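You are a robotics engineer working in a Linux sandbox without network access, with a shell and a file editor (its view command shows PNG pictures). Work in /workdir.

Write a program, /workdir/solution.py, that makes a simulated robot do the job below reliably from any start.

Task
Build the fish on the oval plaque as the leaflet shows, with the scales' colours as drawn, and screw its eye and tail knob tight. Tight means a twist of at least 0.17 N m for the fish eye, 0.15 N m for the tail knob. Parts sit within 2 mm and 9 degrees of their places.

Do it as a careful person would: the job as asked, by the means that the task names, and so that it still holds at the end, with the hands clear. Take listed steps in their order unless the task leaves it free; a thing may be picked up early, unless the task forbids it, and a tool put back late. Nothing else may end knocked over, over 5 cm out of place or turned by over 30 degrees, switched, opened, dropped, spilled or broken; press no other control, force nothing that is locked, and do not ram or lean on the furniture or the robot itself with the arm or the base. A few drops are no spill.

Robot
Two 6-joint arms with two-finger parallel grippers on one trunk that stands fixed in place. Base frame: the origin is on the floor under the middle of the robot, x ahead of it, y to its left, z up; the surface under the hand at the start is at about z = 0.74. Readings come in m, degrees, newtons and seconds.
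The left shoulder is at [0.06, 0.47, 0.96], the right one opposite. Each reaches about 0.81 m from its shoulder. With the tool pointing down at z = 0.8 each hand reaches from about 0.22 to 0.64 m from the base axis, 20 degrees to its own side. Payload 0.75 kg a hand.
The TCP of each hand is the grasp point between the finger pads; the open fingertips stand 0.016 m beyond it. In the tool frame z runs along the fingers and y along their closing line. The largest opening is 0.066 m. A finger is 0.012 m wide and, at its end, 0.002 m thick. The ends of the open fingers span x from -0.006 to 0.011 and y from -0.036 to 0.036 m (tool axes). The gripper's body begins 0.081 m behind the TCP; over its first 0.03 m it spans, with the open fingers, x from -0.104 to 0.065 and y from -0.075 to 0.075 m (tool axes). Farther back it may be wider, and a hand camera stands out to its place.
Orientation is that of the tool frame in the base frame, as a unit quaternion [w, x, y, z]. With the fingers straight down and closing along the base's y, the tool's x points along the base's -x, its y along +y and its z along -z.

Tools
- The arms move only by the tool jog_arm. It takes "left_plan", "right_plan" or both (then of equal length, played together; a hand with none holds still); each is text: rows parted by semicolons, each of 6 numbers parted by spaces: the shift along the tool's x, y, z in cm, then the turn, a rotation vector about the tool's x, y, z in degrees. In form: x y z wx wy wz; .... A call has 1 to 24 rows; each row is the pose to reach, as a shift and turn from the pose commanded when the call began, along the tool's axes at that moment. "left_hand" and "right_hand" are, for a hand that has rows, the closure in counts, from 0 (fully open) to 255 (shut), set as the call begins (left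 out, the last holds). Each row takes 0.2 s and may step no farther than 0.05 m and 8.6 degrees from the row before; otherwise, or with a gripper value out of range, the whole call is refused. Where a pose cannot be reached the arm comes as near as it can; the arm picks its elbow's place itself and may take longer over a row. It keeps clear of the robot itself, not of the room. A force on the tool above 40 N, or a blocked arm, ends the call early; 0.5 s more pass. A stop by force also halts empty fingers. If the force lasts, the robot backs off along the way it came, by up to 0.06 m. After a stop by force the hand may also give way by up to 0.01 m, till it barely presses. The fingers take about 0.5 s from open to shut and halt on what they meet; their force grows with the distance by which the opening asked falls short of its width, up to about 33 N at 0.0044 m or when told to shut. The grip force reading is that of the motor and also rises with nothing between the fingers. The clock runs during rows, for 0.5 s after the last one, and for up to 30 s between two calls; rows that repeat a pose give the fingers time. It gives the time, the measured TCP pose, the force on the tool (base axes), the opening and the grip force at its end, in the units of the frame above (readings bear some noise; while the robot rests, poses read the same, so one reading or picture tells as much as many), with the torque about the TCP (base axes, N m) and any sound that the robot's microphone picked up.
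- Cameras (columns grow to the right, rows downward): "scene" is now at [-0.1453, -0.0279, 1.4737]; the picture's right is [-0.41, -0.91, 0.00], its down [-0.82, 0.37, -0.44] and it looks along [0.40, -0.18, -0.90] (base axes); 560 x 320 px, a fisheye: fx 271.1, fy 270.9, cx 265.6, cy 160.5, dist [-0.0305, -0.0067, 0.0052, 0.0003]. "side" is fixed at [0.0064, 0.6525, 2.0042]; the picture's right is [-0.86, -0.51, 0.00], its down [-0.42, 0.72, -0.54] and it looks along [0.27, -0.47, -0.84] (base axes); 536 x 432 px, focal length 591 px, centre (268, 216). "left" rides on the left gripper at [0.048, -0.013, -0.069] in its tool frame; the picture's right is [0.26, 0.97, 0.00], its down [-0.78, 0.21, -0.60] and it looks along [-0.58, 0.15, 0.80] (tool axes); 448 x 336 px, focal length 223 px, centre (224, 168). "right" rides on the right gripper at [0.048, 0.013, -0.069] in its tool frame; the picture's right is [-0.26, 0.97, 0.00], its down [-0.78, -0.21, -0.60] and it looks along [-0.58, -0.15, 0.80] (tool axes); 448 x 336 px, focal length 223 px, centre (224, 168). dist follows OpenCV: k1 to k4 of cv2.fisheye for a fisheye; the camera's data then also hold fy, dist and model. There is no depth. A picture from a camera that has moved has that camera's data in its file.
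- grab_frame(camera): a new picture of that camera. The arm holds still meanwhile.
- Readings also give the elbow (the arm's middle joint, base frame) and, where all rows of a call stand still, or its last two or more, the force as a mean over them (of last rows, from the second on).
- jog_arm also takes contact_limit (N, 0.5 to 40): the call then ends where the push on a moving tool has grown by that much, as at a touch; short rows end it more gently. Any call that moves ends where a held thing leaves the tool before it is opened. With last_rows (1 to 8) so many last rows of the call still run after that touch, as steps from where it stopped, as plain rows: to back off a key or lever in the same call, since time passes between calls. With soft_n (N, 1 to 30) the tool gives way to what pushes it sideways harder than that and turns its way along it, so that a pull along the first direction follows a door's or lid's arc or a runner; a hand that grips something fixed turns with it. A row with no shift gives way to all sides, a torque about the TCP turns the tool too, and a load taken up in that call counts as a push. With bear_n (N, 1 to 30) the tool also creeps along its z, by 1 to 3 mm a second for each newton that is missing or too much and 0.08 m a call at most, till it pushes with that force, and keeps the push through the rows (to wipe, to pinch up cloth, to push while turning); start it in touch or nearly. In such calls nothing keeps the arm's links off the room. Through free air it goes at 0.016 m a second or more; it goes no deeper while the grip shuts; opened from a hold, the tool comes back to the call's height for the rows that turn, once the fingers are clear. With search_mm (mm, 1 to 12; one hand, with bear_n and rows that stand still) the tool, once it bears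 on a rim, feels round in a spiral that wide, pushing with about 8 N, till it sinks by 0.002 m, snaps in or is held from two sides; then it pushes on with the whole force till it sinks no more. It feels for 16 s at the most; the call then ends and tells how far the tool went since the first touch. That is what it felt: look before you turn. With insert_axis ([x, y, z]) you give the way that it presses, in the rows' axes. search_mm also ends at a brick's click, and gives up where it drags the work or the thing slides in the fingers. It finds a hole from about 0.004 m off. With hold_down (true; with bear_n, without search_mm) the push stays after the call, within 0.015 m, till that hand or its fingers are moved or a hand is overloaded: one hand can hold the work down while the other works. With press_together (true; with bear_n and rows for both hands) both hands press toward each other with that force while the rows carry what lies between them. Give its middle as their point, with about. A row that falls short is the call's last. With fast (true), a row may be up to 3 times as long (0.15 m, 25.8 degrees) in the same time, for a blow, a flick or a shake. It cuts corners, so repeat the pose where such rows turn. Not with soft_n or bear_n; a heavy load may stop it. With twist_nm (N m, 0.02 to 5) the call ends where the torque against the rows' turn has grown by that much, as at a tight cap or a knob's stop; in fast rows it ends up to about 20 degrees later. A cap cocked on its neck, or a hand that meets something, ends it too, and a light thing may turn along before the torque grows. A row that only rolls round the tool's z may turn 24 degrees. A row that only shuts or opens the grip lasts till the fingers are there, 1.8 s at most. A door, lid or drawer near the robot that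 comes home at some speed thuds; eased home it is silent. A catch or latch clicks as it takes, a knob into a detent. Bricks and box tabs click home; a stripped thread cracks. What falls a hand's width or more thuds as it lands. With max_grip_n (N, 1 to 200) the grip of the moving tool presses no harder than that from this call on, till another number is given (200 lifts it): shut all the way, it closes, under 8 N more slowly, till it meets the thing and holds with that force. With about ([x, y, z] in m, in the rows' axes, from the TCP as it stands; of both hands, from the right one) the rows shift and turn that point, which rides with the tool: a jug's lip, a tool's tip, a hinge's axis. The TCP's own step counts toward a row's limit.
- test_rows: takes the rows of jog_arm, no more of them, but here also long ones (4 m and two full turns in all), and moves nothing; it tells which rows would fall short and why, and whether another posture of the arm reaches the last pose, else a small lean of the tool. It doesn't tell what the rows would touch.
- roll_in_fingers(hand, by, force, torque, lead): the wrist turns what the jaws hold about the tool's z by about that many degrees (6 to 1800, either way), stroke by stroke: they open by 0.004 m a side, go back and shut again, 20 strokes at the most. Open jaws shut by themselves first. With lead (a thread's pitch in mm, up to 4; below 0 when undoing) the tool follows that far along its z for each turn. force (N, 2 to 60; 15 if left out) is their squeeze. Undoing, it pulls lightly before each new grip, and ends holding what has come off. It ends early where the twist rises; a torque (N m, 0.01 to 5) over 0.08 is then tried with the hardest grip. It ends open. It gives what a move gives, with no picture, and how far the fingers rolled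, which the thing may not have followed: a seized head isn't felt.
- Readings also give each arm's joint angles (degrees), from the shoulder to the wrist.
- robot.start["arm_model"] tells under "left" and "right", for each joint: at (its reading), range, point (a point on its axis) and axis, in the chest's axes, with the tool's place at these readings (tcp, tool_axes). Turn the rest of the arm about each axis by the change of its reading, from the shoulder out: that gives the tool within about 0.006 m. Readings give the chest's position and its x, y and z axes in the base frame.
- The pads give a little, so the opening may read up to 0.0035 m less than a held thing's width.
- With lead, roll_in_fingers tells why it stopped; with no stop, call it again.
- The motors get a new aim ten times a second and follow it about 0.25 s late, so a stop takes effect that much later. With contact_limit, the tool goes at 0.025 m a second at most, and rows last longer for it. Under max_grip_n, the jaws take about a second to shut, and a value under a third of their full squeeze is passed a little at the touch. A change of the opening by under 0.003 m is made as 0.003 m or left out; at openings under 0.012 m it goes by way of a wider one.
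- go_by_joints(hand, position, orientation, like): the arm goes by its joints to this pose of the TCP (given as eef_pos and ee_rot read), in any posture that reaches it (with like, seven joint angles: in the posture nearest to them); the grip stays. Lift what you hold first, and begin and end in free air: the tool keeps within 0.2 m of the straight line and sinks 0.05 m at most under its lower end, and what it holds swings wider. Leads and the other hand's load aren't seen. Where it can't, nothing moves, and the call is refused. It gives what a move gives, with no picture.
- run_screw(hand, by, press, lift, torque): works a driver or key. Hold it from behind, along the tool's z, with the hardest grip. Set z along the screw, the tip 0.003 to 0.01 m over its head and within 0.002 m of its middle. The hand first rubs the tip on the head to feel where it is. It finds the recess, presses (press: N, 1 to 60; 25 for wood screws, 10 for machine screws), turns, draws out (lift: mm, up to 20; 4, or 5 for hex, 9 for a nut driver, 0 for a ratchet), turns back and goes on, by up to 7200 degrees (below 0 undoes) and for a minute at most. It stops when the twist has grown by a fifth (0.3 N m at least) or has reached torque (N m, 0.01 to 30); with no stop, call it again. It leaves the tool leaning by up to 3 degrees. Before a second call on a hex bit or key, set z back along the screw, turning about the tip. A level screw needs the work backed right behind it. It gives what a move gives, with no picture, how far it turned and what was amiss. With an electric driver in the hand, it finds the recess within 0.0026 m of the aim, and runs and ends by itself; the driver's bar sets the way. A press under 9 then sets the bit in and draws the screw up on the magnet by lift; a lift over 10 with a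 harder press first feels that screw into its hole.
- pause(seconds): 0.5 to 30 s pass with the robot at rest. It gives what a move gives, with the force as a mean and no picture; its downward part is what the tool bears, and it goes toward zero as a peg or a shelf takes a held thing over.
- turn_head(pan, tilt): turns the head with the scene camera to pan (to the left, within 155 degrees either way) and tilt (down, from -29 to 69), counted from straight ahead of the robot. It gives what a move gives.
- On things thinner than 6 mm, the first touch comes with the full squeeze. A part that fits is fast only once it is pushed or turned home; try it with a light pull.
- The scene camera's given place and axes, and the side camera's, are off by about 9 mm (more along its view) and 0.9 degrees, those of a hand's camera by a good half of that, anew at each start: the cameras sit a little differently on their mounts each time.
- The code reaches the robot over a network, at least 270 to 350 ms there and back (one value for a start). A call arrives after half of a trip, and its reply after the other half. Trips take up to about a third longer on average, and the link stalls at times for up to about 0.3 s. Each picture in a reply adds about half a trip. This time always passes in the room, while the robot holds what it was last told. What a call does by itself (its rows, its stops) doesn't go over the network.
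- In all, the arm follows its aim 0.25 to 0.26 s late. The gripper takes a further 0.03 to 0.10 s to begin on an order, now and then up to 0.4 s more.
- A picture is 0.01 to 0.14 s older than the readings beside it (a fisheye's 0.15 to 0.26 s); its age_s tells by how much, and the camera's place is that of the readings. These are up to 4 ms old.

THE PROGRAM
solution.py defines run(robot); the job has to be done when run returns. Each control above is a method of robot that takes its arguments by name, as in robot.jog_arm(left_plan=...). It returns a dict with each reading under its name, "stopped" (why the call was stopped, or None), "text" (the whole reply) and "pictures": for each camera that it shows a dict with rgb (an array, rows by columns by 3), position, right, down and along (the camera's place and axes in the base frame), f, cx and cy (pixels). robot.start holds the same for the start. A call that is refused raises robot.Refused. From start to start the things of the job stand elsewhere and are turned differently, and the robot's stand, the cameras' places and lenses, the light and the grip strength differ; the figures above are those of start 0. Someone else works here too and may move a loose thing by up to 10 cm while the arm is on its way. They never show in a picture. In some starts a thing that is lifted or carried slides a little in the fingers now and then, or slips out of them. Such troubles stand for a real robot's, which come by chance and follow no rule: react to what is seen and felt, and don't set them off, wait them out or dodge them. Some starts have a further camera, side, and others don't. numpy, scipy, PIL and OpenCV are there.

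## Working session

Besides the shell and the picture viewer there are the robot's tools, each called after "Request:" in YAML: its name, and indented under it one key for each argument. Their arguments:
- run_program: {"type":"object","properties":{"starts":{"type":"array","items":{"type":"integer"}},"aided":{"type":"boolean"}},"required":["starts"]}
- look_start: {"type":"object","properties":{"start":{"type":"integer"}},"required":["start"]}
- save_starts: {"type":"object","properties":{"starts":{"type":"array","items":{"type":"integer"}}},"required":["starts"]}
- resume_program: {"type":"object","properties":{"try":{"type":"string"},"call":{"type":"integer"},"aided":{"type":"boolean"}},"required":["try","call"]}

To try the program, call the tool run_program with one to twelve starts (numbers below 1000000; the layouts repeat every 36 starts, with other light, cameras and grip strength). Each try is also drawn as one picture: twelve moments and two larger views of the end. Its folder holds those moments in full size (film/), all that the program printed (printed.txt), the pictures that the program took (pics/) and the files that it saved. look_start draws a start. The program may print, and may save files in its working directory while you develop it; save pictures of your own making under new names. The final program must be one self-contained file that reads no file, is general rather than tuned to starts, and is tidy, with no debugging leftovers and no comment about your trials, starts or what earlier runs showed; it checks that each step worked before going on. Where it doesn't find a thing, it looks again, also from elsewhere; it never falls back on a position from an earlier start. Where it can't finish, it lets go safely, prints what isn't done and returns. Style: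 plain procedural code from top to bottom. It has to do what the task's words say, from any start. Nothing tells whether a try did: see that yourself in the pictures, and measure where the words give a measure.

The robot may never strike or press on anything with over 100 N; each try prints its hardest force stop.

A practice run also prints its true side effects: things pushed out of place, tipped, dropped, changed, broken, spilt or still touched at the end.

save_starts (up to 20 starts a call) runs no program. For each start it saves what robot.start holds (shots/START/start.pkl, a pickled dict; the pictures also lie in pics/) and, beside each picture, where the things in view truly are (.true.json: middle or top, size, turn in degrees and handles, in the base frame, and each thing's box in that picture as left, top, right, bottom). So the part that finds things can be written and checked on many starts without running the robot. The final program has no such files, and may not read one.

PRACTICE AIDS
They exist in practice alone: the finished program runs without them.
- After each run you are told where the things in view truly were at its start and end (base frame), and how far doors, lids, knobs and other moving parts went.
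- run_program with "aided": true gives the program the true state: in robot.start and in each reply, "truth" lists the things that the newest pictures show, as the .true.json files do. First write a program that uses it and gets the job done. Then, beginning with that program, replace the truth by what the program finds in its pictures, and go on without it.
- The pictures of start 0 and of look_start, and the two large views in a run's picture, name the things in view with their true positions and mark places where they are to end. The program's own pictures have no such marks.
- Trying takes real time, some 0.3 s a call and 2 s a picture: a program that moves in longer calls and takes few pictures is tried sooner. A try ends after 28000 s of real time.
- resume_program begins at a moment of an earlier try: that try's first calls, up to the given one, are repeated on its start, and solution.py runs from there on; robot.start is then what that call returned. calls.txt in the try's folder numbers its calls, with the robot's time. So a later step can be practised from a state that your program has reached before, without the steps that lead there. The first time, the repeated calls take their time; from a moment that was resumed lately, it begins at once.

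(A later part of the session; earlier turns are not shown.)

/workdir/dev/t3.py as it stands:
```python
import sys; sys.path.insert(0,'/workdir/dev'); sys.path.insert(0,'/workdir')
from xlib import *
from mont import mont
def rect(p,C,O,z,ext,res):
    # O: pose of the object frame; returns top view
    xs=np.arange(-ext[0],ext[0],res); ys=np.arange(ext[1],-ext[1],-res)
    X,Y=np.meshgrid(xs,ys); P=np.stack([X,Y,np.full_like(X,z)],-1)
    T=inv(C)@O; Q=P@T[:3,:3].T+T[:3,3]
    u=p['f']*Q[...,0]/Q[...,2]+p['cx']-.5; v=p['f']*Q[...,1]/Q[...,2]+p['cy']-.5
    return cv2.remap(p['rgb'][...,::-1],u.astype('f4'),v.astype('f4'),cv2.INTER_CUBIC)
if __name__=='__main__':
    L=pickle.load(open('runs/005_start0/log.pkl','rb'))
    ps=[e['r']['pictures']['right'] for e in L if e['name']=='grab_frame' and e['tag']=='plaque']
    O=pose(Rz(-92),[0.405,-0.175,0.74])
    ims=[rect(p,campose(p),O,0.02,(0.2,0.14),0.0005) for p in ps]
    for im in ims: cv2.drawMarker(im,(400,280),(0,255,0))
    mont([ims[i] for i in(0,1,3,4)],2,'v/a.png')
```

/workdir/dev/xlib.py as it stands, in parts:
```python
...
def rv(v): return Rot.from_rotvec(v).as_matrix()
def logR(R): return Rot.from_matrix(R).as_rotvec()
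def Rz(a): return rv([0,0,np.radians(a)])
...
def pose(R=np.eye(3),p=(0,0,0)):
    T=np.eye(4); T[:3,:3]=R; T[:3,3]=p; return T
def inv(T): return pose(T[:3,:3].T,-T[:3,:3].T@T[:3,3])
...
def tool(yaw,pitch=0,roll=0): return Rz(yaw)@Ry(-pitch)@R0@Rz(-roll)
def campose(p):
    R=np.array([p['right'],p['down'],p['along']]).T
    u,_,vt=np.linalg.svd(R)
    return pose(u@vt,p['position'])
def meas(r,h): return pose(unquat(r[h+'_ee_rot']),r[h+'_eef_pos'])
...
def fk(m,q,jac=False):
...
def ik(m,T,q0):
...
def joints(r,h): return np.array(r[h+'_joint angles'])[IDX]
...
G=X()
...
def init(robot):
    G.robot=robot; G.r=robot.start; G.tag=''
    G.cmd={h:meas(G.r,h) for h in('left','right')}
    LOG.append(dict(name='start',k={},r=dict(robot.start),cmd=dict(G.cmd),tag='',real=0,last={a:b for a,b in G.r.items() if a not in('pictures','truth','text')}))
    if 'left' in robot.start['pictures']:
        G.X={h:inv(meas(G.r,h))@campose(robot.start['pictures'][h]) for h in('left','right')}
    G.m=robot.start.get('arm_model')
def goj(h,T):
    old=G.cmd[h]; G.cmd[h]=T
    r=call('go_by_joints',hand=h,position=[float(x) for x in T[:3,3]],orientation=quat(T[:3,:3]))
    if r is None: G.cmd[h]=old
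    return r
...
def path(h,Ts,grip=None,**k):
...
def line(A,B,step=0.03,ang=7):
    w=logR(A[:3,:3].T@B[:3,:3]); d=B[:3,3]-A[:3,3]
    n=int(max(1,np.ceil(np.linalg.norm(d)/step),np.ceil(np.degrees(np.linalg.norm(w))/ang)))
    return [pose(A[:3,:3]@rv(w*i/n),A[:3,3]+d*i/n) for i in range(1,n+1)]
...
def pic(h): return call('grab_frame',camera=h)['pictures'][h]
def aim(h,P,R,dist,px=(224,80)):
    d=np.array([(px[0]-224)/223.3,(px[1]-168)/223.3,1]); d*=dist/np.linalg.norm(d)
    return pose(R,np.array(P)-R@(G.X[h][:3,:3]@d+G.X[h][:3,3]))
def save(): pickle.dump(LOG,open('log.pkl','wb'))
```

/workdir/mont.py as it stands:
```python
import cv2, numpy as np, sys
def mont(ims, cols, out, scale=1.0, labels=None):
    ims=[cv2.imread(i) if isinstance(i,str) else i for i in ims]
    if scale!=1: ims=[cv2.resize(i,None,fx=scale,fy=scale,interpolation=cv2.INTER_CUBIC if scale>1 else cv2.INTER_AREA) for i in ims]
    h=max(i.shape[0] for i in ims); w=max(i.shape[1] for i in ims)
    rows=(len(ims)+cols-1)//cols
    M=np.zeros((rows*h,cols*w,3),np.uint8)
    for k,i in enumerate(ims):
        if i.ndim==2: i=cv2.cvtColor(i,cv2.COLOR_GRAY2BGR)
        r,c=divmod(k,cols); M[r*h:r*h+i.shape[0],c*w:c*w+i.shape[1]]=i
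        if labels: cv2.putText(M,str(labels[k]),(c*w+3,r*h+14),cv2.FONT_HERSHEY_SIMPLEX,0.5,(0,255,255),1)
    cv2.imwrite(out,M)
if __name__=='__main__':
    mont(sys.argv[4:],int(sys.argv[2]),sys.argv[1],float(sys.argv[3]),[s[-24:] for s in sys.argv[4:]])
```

View /workdir/v/a.png

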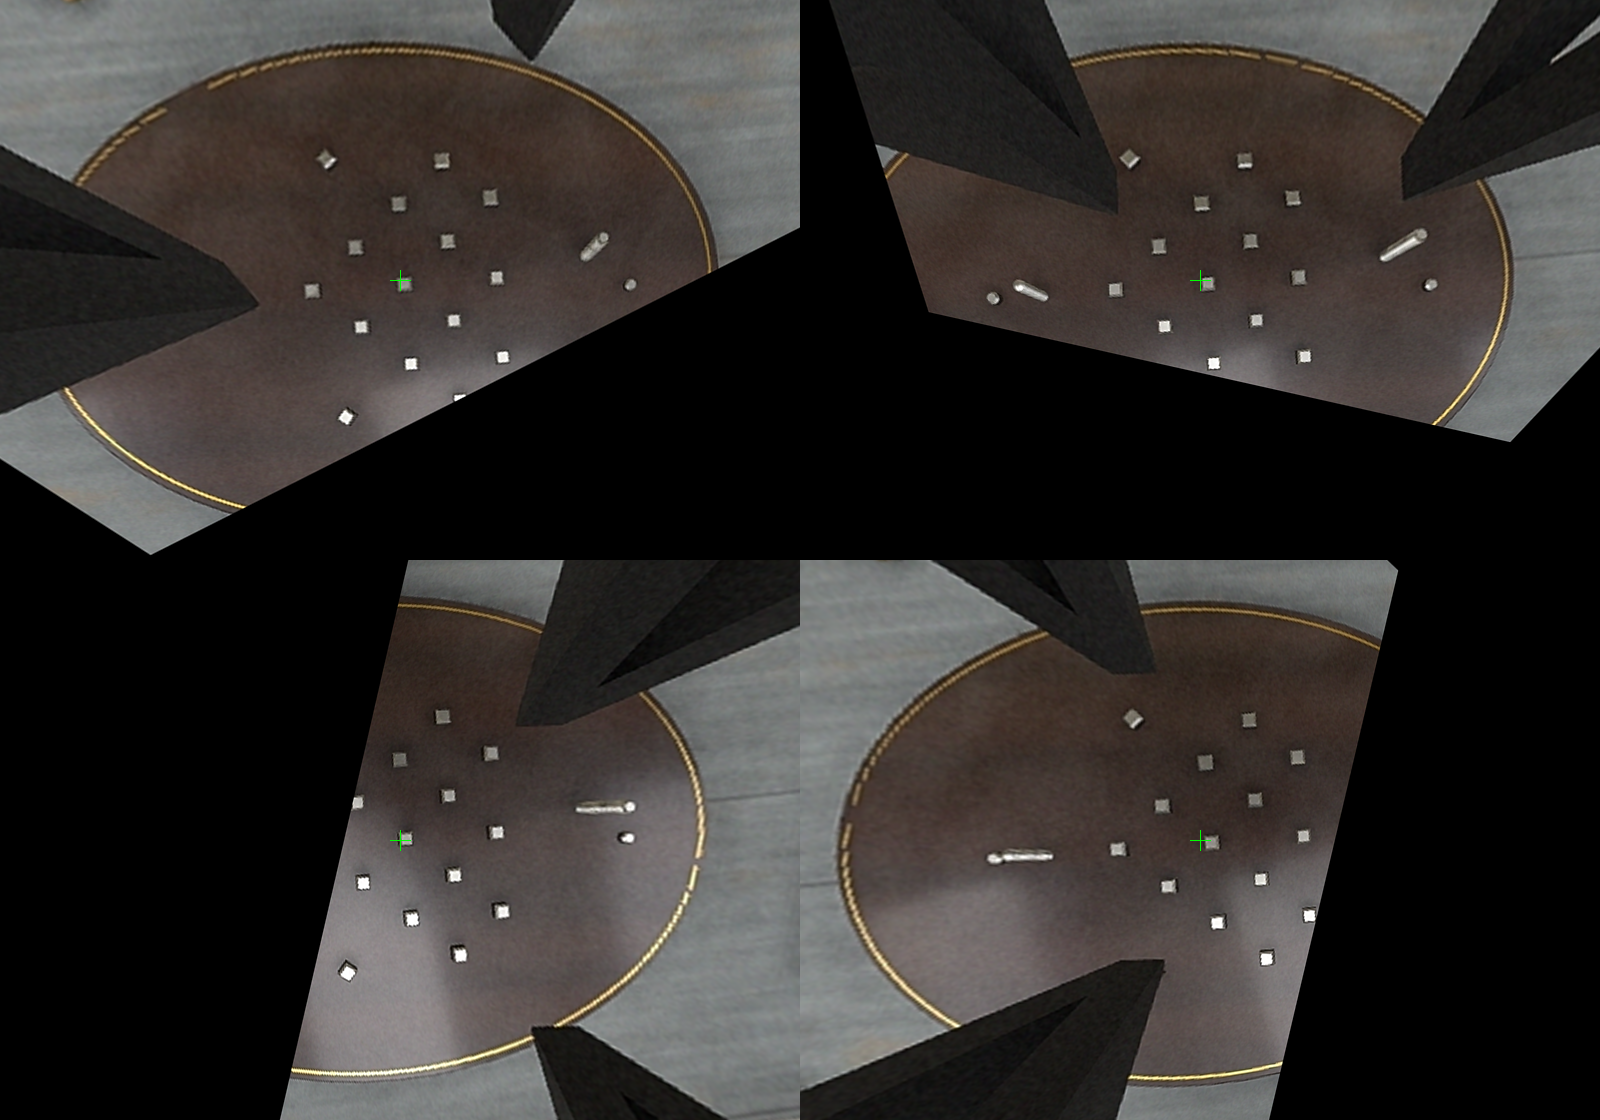

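```bash
cd /workdir; cat > dev/ba.py <<'E'
import sys; sys.path.insert(0,'/workdir/dev'); sys.path.insert(0,'/workdir')
from xlib import *
from mont import mont
from t3 import rect
from scipy.optimize import least_squares
from scipy.ndimage import map_coordinates
from scipy.spatial import cKDTree
F=223.3; CX=np.array([223.5,167.5])
def proj(T,P):
    Q=P@T[:3,:3].T+T[:3,3]; return F*Q[...,:2]/Q[...,2:]+CX
def dp(x): return pose(rv(x[3:6]),x[:3])
grid=[(-.046,0),(-.023,.02),(-.023,-.02),(0,.04),(0,0),(0,-.04),(.023,.06),(.023,.02),(.023,-.02),(.023,-.06),(.046,.04),(.046,0),(.046,-.04),(-.034,.065),(-.034,-.065)]
PEG=np.c_[np.array(grid),np.full(15,.020)]
def blobs(rgb):
    g=rgb.min(2).astype('f4'); th=g-cv2.morphologyEx(g,cv2.MORPH_OPEN,np.ones((21,21)))
    n,lab,st,ce=cv2.connectedComponentsWithStats((th>30).astype('u1'))
    return ce[1:][(st[1:,4]>5)&(st[1:,4]<400)]
def init_pose(p,O):
    T=inv(campose(p))@O; b=blobs(p['rgb']); tr=cKDTree(b); best=None
    for a in np.arange(-8,8.1,1):
        for dx in np.arange(-.012,.0121,.002):
            for dy in np.arange(-.012,.0121,.002):
                T2=T@pose(Rz(a),[dx,dy,0]); d,i=tr.query(proj(T2,PEG)); s=np.minimum(d,5).sum()
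                if best is None or s<best[0]: best=(s,T2,d,i)
    s,T2,d,i=best; ok=d<5
    r=least_squares(lambda x:(proj(T2@dp(x),PEG[ok])-b[i[ok]]).ravel(),np.zeros(6),loss='soft_l1')
    return T2@dp(r.x),ok
def fingermask(ps):
    m=np.max([cv2.GaussianBlur(p['rgb'].max(2),(0,0),1) for p in ps],0)<75
    return cv2.dilate(m.astype('u1'),np.ones((9,9)))>0
# shape params
names=['s','fx','fy','fa1','fa2','ra','rb','rz','cx','cy','dx']
g0=np.array([.003,-.034,.065,np.radians(40),np.radians(-40),.167,.117,.015,-.012,0,.023])
S4=np.array([[1,0],[0,1],[-1,0],[0,-1]],float)
TH=np.linspace(0,2*np.pi,120,endpoint=False)
def model(g):
    s,fx,fy,fa1,fa2,ra,rb,rz,cx,cy,dx=g
    P=[];N=[]
    for k in range(15):
        c=PEG[k,:2]*[dx/.023,1] if k<13 else np.array([fx,fy*(1 if k==13 else -1)]); a=0 if k<13 else (fa1 if k==13 else fa2)
        R=rv([0,0,a])[:2,:2]
        for n in S4:
            for t in(-.4,.4):
                P.append(np.r_[c+R@(n+t*np.array([-n[1],n[0]]))*s,.020]); N.append(np.r_[R@np.array([-n[1],n[0]]),0])
    P=np.r_[P,np.c_[cx+ra*np.cos(TH),cy+rb*np.sin(TH),np.full(120,rz)]]; N=np.r_[N,np.c_[-ra*np.sin(TH),rb*np.cos(TH),0*TH]]
    return P,N/np.linalg.norm(N,axis=1)[:,None]
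def measure(p,T,g,mask,ok,rng=3):
    P,D=model(g); u=proj(T,P); t=proj(T,P+D*1e-4)-u; t/=np.linalg.norm(t,axis=1)[:,None]; n=np.c_[-t[:,1],t[:,0]]
    s=np.arange(-rng-2,rng+2.01,.25); q=u[:,None]+n[:,None]*s[None,:,None]
    im=cv2.GaussianBlur(p['rgb'].astype('f4').mean(2),(0,0),.6)
    pr=map_coordinates(im,[q[...,1],q[...,0]],order=3,mode='nearest')
    ed=(pr[:,6:-10]-pr[:,10:-6]); rd=(2*pr[:,8:-8]-pr[:,:-16]-pr[:,16:])
    sc=np.r_[ed[:120],rd[120:]]; k=sc.argmax(1); val=sc.max(1)
    good=(u>4).all(1)&(u<[444,332]).all(1)&((P@T[2,:3]+T[2,3])>0.02)
    ui=np.clip(u.round().astype(int),0,[447,335]); good&=~mask[ui[:,1],ui[:,0]]&(val>12)&(k>0)&(k<sc.shape[1]-1)
    good[:120]&=np.repeat(ok,8)
    cam=inv(T)[:3,3]; v=cam-P; out=np.cross(D,[0,0,1]); good[:120]&=((v*out).sum(1)+v[:,2]>0)[:120]
    return good,u+n*s[8:-8][k][:,None],n
if __name__=='__main__':
    L=pickle.load(open('runs/005_start0/log.pkl','rb'))
    es=[e for e in L if e['name']=='grab_frame' and e['tag']=='plaque']+[L[0]]
    ps=[e['r']['pictures']['right'] for e in es]
    mask=fingermask([e['r']['pictures']['right'] for e in L if e['name']=='grab_frame'])
    O=pose(Rz(-92),[0.405,-0.175,0.74])
    Ts,oks=zip(*[init_pose(p,O) for p in ps]); Ts=list(Ts); g=g0.copy()
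    print([o.sum() for o in oks])
    for rng in(3,3,3,2,2):
        M=[measure(p,T,g,mask,ok,rng) for p,T,ok in zip(ps,Ts,oks)]
        def res(x):
            P,_=model(g+x[:len(g)]); o=[]
            for i,(good,u,n) in enumerate(M):
                o.append(((proj(Ts[i]@dp(x[len(g)+6*i:][:6]),P[good])-u[good])*n[good]).sum(1))
            return np.concatenate(o)
        r=least_squares(res,np.zeros(len(g)+6*len(ps)),loss='cauchy',f_scale=.5,x_scale='jac',max_nfev=15)
        Ts=[T@dp(r.x[len(g)+6*i:][:6]) for i,T in enumerate(Ts)]; g=g+r.x[:len(g)]
        print(np.median(abs(r.fun)),len(r.fun),{n:round(float(np.degrees(v) if n[:2]=='fa' else v*1000),2) for n,v in zip(names,g)})
    O=O@pose(p=[-g[8],0,0])
    for e,p,T in zip(es,ps,Ts):
        C=O@inv(T); Cn=campose(p); Tm=meas(e['last'],'right'); Tt=C@inv(Cn)@Tm; D=inv(Tm)@Tt
        print(joints(e['last'],'right'),'world',((Tt-Tm)[:3,3]*1000).round(1),np.degrees(logR(Tt[:3,:3]@Tm[:3,:3].T)).round(2),'tool',(D[:3,3]*1000).round(1),np.degrees(logR(D[:3,:3])).round(2))
    pickle.dump((Ts,g,es,L[0]['r']['arm_model']),open('dev/ba0.pkl','wb'))
    ims=[rect(p,inv(T),np.eye(4),g[7],(0.2,0.14),0.00025).astype('f4') for p,T in zip(ps,Ts)]
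    ms=[rect(dict(p,rgb=np.dstack([(~mask).astype('u1')*255]*3)),inv(T),np.eye(4),g[7],(0.2,0.14),0.00025)/255. for p,T in zip(ps,Ts)]
    cv2.imwrite('v/a.png',sum(i*m for i,m in zip(ims,ms))/(sum(ms)+1e-3)*1.5)
E
python3 dev/ba.py
```

```text
[np.int64(15), np.int64(13), np.int64(13), np.int64(13), np.int64(14), np.int64(13), np.int64(13), np.int64(15), np.int64(13), np.int64(15), np.int64(14), np.int64(13), np.int64(15), np.int64(14), np.int64(9), np.int64(8), np.int64(12)]
0.22755744655814314 2222 {'s': 3.16, 'fx': -33.92, 'fy': 64.12, 'fa1': 40.41, 'fa2': -38.71, 'ra': 168.97, 'rb': 118.99, 'rz': 15.56, 'cx': -11.99, 'cy': 0.38, 'dx': 23.01}
0.24980436373319836 2443 {'s': 3.14, 'fx': -34.05, 'fy': 64.17, 'fa1': 40.14, 'fa2': -41.29, 'ra': 169.32, 'rb': 119.27, 'rz': 15.68, 'cx': -12.31, 'cy': 0.42, 'dx': 22.99}
0.26769065389338836 2504 {'s': 3.13, 'fx': -34.12, 'fy': 64.15, 'fa1': 39.91, 'fa2': -35.22, 'ra': 168.98, 'rb': 119.1, 'rz': 16.37, 'cx': -12.27, 'cy': 0.42, 'dx': 22.98}
0.2649915956759128 2529 {'s': 3.13, 'fx': -34.16, 'fy': 64.22, 'fa1': 39.37, 'fa2': -44.21, 'ra': 169.05, 'rb': 119.26, 'rz': 16.26, 'cx': -12.26, 'cy': 0.43, 'dx': 22.98}
0.2571707407870344 2533 {'s': 3.13, 'fx': -34.12, 'fy': 64.2, 'fa1': 38.93, 'fa2': -33.21, 'ra': 168.91, 'rb': 119.18, 'rz': 16.36, 'cx': -12.19, 'cy': 0.47, 'dx': 22.98}
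[39.3 19.  90.   0.1 71.5 -0.4] world [ 0.8 -4.5  0.3] [-1.73  0.12 -4.32] tool [ 2.3 -4.  -0.3] [1.22 1.2  4.33]
[38.7 24.  91.9  0.1 64.3 38.2] world [ 1.4 -5.   0.5] [-1.85  0.38 -4.29] tool [-1.3 -5.  -0.5] [1.83 0.41 4.3 ]
[38.7 24.4 92.5  0.1 64.2 88.4] world [ 0.3 -5.   0.7] [-1.97  0.49 -4.36] tool [-4.  -3.  -0.6] [ 1.63 -1.11  4.38]
[ 39.   23.8  91.2   0.   67.1 128.9] world [-0.3 -5.   1. ] [-1.86  0.61 -4.42] tool [-5.  -0.3 -0.9] [ 0.72 -1.71  4.47]
[ 39.2  24.3  91.7   0.   64.7 -50.5] world [ 0.9 -3.   0.5] [-1.77  0.25 -4.15] tool [ 3.  -1.  -0.5] [-0.26  1.73  4.16]
[ 3.930e+01  2.430e+01  9.240e+01 -1.000e-01  6.430e+01 -1.003e+02] world [ 0.5 -2.4  1. ] [-1.84  0.45 -4.03] tool [ 2.   1.5 -1. ] [-1.67  0.77  4.05]
[ 3.910e+01  2.400e+01  9.120e+01 -1.000e-01  6.730e+01 -1.509e+02] world [ 0.8 -3.2  0.5] [-1.89  0.87 -4.11] tool [ 0.2  3.3 -0.4] [-1.55 -1.27  4.14]
[ 39.   -6.6 137.    1.4  21.1  -2.5] world [ 3.9 -1.1 -1.4] [-0.6   3.2  -3.29] tool [-1.3 -3.4  2.3] [0.15 2.83 3.66]
[ 40.1 -29.4 139.6   0.   40.6   0. ] world [ 8.4 -1.7  1. ] [-0.63  3.64 -3.58] tool [-5.1 -6.7  1.7] [0.12 3.2  4.03]
[ 38.1  -2.5 146.7 -17.9  -4.  -44.1] world [ 4.1 -0.7 -2. ] [-0.08  3.21 -3.08] tool [ 2.4 -2.3  3.3] [-1.97  1.6   3.65]
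[ 38.4  -2.3 146.8 -13.4  -4.1  72.4] world [ 3.  -2.3 -2.7] [-0.25  3.36 -3.11] tool [-2.7 -2.8  2.6] [2.61 0.96 3.64]
[39.  48.6 53.2 -0.4 99.  -0.6] world [ 1.9 -3.6  2.3] [-3.23 -0.94 -4.18] tool [ 1.6 -4.1 -1.8] [1.4  1.35 5.  ]
[ 22.   20.3 106.7  30.6  53.6 -96.4] world [-2.1  2.3  0.9] [-2.55  2.69 -3.21] tool [-2.7  1.7  0.2] [-1.48  1.93  4.25]
[ 56.6  21.7 102.9 -29.5  58.4 102.8] world [ 5.7 -8.2  2.9] [ 0.86 -0.45 -4.47] tool [-9.4 -4.2  1.2] [0.99 0.11 4.46]
[  38.7    4.4  134.2 -176.3  -12.4    5.3] world [-14.7 -17.4   3.2] [ 1.8  -0.44 -3.36] tool [-17.1   7.  -13.6] [-0.38  1.6   3.47]
[  39.9    7.1  138.1 -144.9   -0.2   24.5] world [-13.7 -19.3   1.9] [ 2.23 -0.89 -3.68] tool [ -3.9  18.3 -14.5] [1.25 2.07 3.67]
[52.8 20.2 70.   0.1 90.7 52.5] world [ 0.2 -4.3 -1. ] [-2.28 -0.55 -4.67] tool [-0.2 -4.3  1. ] [ 2.24 -0.48  4.7 ][ WARN:0@22.735] global loadsave.cpp:1063 imwrite_ Unsupported depth image for selected encoder is fallbacked to CV_8U.
```

View /workdir/v/a.png

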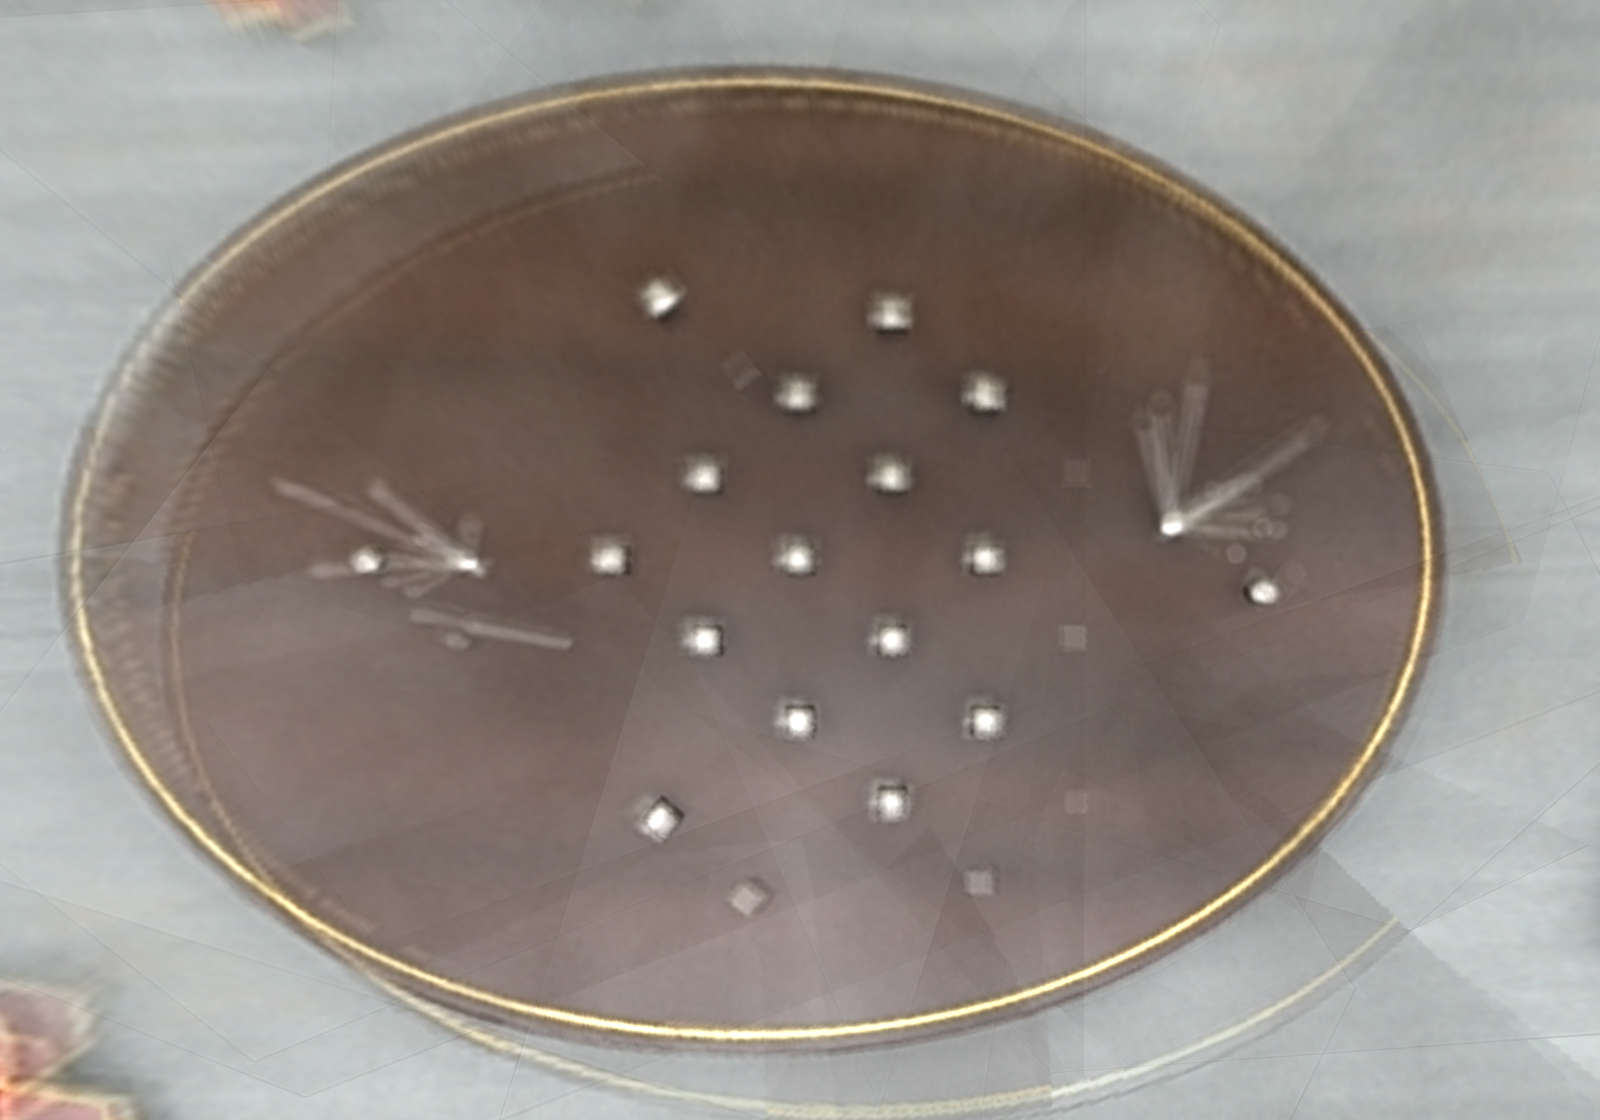

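```bash
cd /workdir; cat > dev/t4.py <<'E'
import sys; sys.path.insert(0,'/workdir/dev'); sys.path.insert(0,'/workdir')
from xlib import *
np.set_printoptions(suppress=True,linewidth=200)
L=pickle.load(open(sys.argv[1]+'/log.pkl','rb'))
m=L[0]['r']['arm_model']; prev=L[0]['r']
for e in L[:int(sys.argv[2])]:
    if e['name'] in('go_by_joints','jog_arm'):
        h=e['k'].get('hand') or ('left' if 'left_plan' in e['k'] else 'right')
        q=joints(e['r'],h); qc=ik(m[h],e['cmd'][h],q); T,J=fk(m[h],q,True)
        tau=J.T@np.r_[e['r'][h+'_wrist_force'],e['r'][h+'_ft_torque']]
        print(h[0],'moved',(q-joints(prev,h)).round(1),'cmd-q',(qc-q).round(2),'tau',tau.round(2),round(e['r']['time']-prev['time'],1),round(e['real'],1))
        prev=e['r']
E
python3 dev/t4.py runs/006_start0 90
```

```text
r moved [-51.6 -32.7  67.7  -0.1 -44.6 -52.5] cmd-q [-0.13 -1.06  0.12 -0.02 -0.32  0.05] tau [ 0.04 -0.11 -2.76 -0.04 -1.48 -0.04] 2.2 1.4
r moved [-0.1  4.6  3.   0.  -8.5 -0.1] cmd-q [-0.16  0.04  0.13  0.01 -0.53 -0.01] tau [ 0.23 -1.02 -1.01  0.03  0.   -0.02] 1.2 0.7
r moved [  0.2   0.2   0.3  -0.2  -0.4 -69.1] cmd-q [ 0.18 -0.33  0.07 -0.01 -0.23 -0.2 ] tau [-0.2  -0.75 -1.43 -0.08 -0.46  0.  ] 2.4 1.5
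r moved [  0.1   0.    0.6   0.1  -0.3 -70.2] cmd-q [-0.   -0.7  -0.02 -0.07 -0.12 -0.11] tau [-0.01  0.02 -0.8   0.15 -0.53  0.08] 2.4 1.3
r moved [ -0.7  -0.1   0.    0.4   0.1 208.9] cmd-q [-0.22 -0.3  -0.43 -0.09 -0.05 -0.22] tau [-0.18  0.34  0.41  0.03  0.09  0.06] 4.2 3.2
r moved [-0.1  0.   0.1  0.  -0.1 69.7] cmd-q [ 0.11 -0.65 -0.05 -0.17 -0.13  0.38] tau [-0.09 -0.26 -0.81 -0.05 -0.46 -0.02] 2.4 1.5
r moved [ -47.2   13.    -2.2 -135.1  -96.2  -98.8] cmd-q [-0.19 -0.09 -0.54 -0.06 -0.32 -0.09] tau [ 0.89  0.28  2.14 -0.29 -0.91  0.06] 4.7 2.7
r moved [ 95.1   0.5  -0.7  89.7 118.6  98.8] cmd-q [ 0.07 -0.17 -0.48 -0.06  0.4   0.11] tau [-0.21  0.3   1.35  0.33  0.33 -0.03] 3.8 2.5
r moved [ -47.4    8.2  -26.4   45.    10.1 -139.2] cmd-q [-0.05 -0.15 -0.85  0.12  0.35  0.01] tau [ 0.01  0.3   2.58 -0.13  1.35  0.  ] 3.3 1.8
r moved [ -0.1 -26.6  25.5   0.2 -23.5   0.4] cmd-q [ 0.07 -0.86 -0.08 -0.12 -0.12 -0.35] tau [-0.22 -0.11 -2.18 -0.02 -1.15  0.06] 2.0 1.3
r moved [  0.1  29.3 -36.7  -0.1   7.1  -0.3] cmd-q [ 0.19 -0.12 -1.13 -0.02  0.5  -0.08] tau [ 0.43  0.94  2.75  0.03  1.31 -0.07] 1.8 1.3
r moved [ -0.3  13.4  -2.    0.1 -10.7  -0.7] cmd-q [-0.1  -0.29 -0.82  0.03 -0.35 -0.07] tau [ 0.13  0.59  2.72 -0.03  1.68 -0.04] 1.3 0.9
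r moved [  2.1   0.    0.9  -0.5  -1.1 -67.2] cmd-q [ 0.19 -1.11  0.09 -0.16 -0.26  0.  ] tau [-0.56 -0.52 -1.93 -0.18 -1.06 -0.02] 2.3 1.6
r moved [  0.1  -1.6   5.1  -0.2  -2.9 -69.4] cmd-q [ 0.13 -1.83  0.05  0.02 -0.14 -0.52] tau [ 0.33  0.94 -2.02  0.12 -1.36  0.02] 2.3 1.1
r moved [ -3.8   0.   -2.4   1.2   1.6 204.3] cmd-q [-0.22 -0.42 -0.59  0.07 -0.06  0.11] tau [-0.11  0.62  2.67 -0.01  1.34  0.03] 4.2 2.3
r moved [ 1.  -0.7  3.6 -0.4 -2.  71.6] cmd-q [ 0.01 -1.87  0.21  0.14 -0.37 -0.03] tau [-0.24  1.14 -1.98  0.02 -1.4   0.06] 2.4 1.4
r moved [   0.4   -9.8   31.9   -1.9  -57.5 -137.4] cmd-q [ 0.18 -1.37  0.15  0.77 -0.34 -0.79] tau [-0.17  1.53 -1.47  0.1  -0.06  0.07] 3.2 1.5
r moved [ -0.1   6.2  10.1   1.  -32.2  -1.2] cmd-q [-0.3  -0.17  0.2  -0.42 -0.69  0.02] tau [ 0.04 -1.43 -1.43 -0.   -0.58  0.01] 2.1 1.3
r moved [ -21.4    6.1  -41.5 -125.7   -0.6   60.2] cmd-q [-0.04 -0.47 -0.6  -0.    0.18  0.11] tau [ 1.23  0.23  2.25 -0.36 -1.16  0.04] 4.0 2.0
r moved [ 44.1  -0.1   0.6  72.4 103.9  59.6] cmd-q [ 0.13 -0.93 -0.1   0.04  0.38  0.1 ] tau [ 0.77  0.09 -1.29 -0.19 -1.08 -0.  ] 3.5 2.3
r moved [ -22.2   19.7  -45.5   53.6   32.6 -120.2] cmd-q [-0.12 -0.31 -0.89  0.3   0.35 -0.08] tau [0.18 0.85 3.15 0.01 2.28 0.03] 3.0 1.8
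r moved [  0.1 -31.4  37.7   0.3 -29.8   0. ] cmd-q [ 0.19 -1.92  0.37  0.08 -0.8   0.32] tau [-0.03  0.04 -2.94 -0.15 -1.84 -0.07] 2.3 1.4
r moved [-27.6   7.2 -12.8   0.1   4.1  -0.8] cmd-q [ 0.12 -0.24 -0.99  0.21  0.37 -0.11] tau [-0.17  0.28  2.47 -0.09  1.52 -0.01] 1.6 0.9
r moved [ 0.6 12.  -1.9  0.1 -9.5  0.4] cmd-q [ 0.11 -0.17 -1.07  0.01 -0.21  0.11] tau [-0.02  0.93  3.36  0.02  2.16  0.01] 1.2 0.8
r moved [  2.1   0.1   1.2  -0.5  -1.3 -67.2] cmd-q [ 0.15 -1.24 -0.18 -0.05 -0.06 -0.2 ] tau [ 0.4  -0.58 -2.29  0.24 -1.22  0.09] 2.3 1.5
r moved [  0.   -2.    5.6   0.   -3.1 -70. ] cmd-q [ 0.18 -1.92 -0.01 -0.06 -0.11 -0.15] tau [-0.43  0.35 -2.77 -0.07 -1.77  0.02] 2.4 1.6
r moved [ -3.4   0.1  -2.8   1.1   1.8 205. ] cmd-q [-0.14 -0.4  -0.66 -0.16 -0.01  0.49] tau [ 0.52  0.86  2.98 -0.01  1.58 -0.1 ] 4.1 2.6
r moved [ 0.8 -0.9  4.3 -0.3 -2.4 71.3] cmd-q [ 0.17 -1.93  0.03 -0.13 -0.23  0.45] tau [-0.32  0.68 -2.23 -0.22 -1.7  -0.07] 2.4 1.2
r moved [   0.7  -11.6   34.3   -0.3  -57.8 -138.8] cmd-q [ 0.   -1.69  0.18 -1.18 -0.44  1.13] tau [-0.28  1.95 -1.04 -0.   -0.02 -0.03] 3.3 1.9
r moved [ -0.4   3.2  10.8  -0.9 -30.6   0.7] cmd-q [-0.06 -0.13  0.2  -0.23 -0.42 -0.04] tau [-0.35 -1.55 -1.43  0.08 -0.6  -0.03] 2.1 1.1
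r moved [ -19.     9.9  -43.7 -128.1   -9.9   66.9] cmd-q [-0.04 -0.35 -0.84 -0.28 -0.23  0.54] tau [ 1.35  0.6   2.9  -0.48 -1.58  0.06] 4.0 1.9
r moved [ 39.4  -0.3   1.1  77.8 108.4  45.4] cmd-q [ 0.12 -0.67 -0.72 -0.08  0.21  0.07] tau [-0.27  0.22  1.58  0.28  0.7  -0.11] 3.6 1.9
r moved [ -19.9   30.   -65.6   50.8   45.9 -112.4] cmd-q [-0.05 -0.4  -1.1   0.21  0.35 -0.58] tau [ 0.22  2.1   3.68  0.03  3.39 -0.  ] 3.0 1.7
r moved [ -0.7 -38.6  55.6   0.6 -40.8  -1.5] cmd-q [-0.08 -2.14  0.11 -0.09 -0.33  0.09] tau [-0.25  0.01 -3.14 -0.18 -2.13 -0.04] 2.5 1.5
r moved [ -4.7 -33.5  45.3   0.4 -12.9  -1.6] cmd-q [-0.   -1.08  0.12 -0.21 -0.28  0.49] tau [ 0.13  0.22 -1.85  0.01 -1.07 -0.03] 1.9 1.0
r moved [  1.   14.1   1.8   0.  -16.9   1.5] cmd-q [ 0.38  0.02  0.09 -0.46 -0.36  0.49] tau [-0.17 -0.91 -0.93 -0.   -0.15  0.03] 1.4 0.8
r moved [  3.4   0.1   1.2  -1.6  -0.9 -65.6] cmd-q [ 0.06 -0.68  0.11 -0.07 -0.11  0.18] tau [ 0.14 -0.44 -1.7  -0.06 -0.74 -0.07] 2.3 1.0
r moved [  0.1  -1.2   3.5  -0.3  -1.7 -69.1] cmd-q [ 0.04 -1.2   0.12  0.16 -0.25 -0.57] tau [-0.18  0.31 -2.08 -0.02 -1.04  0.03] 2.4 1.3
r moved [ -5.2   0.1  -1.3   2.3   0.9 202.1] cmd-q [-0.18 -0.24 -0.72  0.08 -0.    0.02] tau [0.05 0.49 2.24 0.05 1.1  0.02] 4.0 2.2
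r moved [ 1.3 -0.6  2.3 -0.4 -1.5 72.1] cmd-q [ 0.09 -1.18  0.09 -0.09 -0.14 -0.03] tau [-0.39  0.4  -2.21  0.02 -1.14  0.11] 2.4 1.3
r moved [   0.8   -4.9   30.    -1.6  -60.5 -137.7] cmd-q [-0.06 -0.76  0.18  0.01 -0.18 -0.22] tau [ 0.42  1.31 -0.33 -0.13  0.41  0.07] 3.2 2.2
r moved [ -34.1   12.   -32.2 -123.6  -16.4   40.7] cmd-q [-0.09 -0.26 -0.73 -0.07 -0.2   0.15] tau [ 0.47  0.36  1.75 -0.36 -0.64  0.09] 4.2 2.7
r moved [ 69.5  -0.2   0.4  69.  101.5  97.6] cmd-q [ 0.16 -0.42 -0.48 -0.07  0.17  0.28] tau [-0.57  0.35  1.86  0.37  0.6  -0.07] 3.5 2.0
r moved [ -34.9   11.   -29.6   55.3   13.5 -139. ] cmd-q [-0.24 -0.21 -0.79  0.09  0.24 -0.08] tau [ 0.39  0.43  2.34  0.12  1.17 -0.01] 3.3 1.6
r moved [ -1.7 -30.3  23.9   0.8 -18.   -2.1] cmd-q [-0.2  -1.18  0.12 -0.11 -0.28 -0.01] tau [ 0.1  -0.13 -2.42  0.09 -1.25  0.01] 2.1 1.0
r moved [ 23.2  46.7 -70.5  -0.4  23.6   2. ] cmd-q [ 0.02 -0.31 -0.95 -0.15  0.11  0.06] tau [0.13 1.2  3.63 0.12 2.57 0.03] 2.4 1.7
r moved [ 0.   5.4 -0.1 -0.1 -5.5  0.1] cmd-q [ 0.14 -0.27 -0.31 -0.07 -0.38  0.09] tau [ 0.04 -1.17 -0.33  0.14  0.33  0.02] 1.1 1.5
r moved [  0.8   0.2   1.3  -0.2  -1.1 -68.9] cmd-q [ 0.13 -1.14 -0.24 -0.07 -0.01 -0.15] tau [-0.24  0.51  0.36 -0.02  0.01  0.03] 2.4 1.2
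r moved [  0.   -0.6   3.3  -0.1  -1.7 -69.9] cmd-q [ 0.1  -2.23 -0.06  0.05 -0.14 -0.28] tau [ 0.02 -0.54 -3.98  0.03 -2.97  0.02] 2.4 1.6
```

```bash
cd /workdir; cat > dev/e3.py <<'E'
def run(robot):
    init(robot)
    h='right'; m=G.m[h]
    pl=[t for t in robot.start['truth'] if 'plaque' in t['name']][0] if isinstance(robot.start['truth'],list) else [t for t in robot.start['truth']['things'] if 'plaque' in t['name']][0]
    c=np.array(pl['centre']); a=np.degrees(np.arctan2(c[1]+.47,c[0]-.06))
    G.tag='stair'
    T0=pose(tool(a,0,0),[c[0],c[1],0.85])
    goj(h,T0); pic(h)
    q0=ik(m,T0,joints(G.r,h))
    for s in [1,2,3,4,5,4,3,2,1,0,-1,-2,-3,-4,-5,-6,-7,-8,-7,-6,-5,-4,-3,-2,-1,0]:
        path(h,[fk(m,q0+s*np.array([.1,.2,.2,.2,.2,.2]))])
        if s%2==0: pic(h)
    G.tag='dither'
    rng=np.random.default_rng(0)
    for k in range(10):
        q=q0+rng.normal(0,1,6)*[2,2,2,2,2,20]
        path(h,line(G.cmd[h],fk(m,q)))
        n=10 if k<5 else 6
        path(h,[fk(m,q+(-1)**i*(1-i/n)*np.array([.6,2,1.2,1.2,1.2,1.2])) for i in range(n+1)])
        pic(h)
    G.tag='cal'
    for k in range(24):
        T=aim(h,c+[rng.normal(0,.03),rng.normal(0,.03),-.01],tool(a+rng.uniform(-30,30),rng.uniform(-5,30) if k%2 else 0,rng.uniform(-120,120)),rng.uniform(.17,.25),(224,70))
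        if goj(h,T): pic(h)
    save()
E
cat dev/xlib.py dev/e3.py > solution.py
```

```text
(no output)
```

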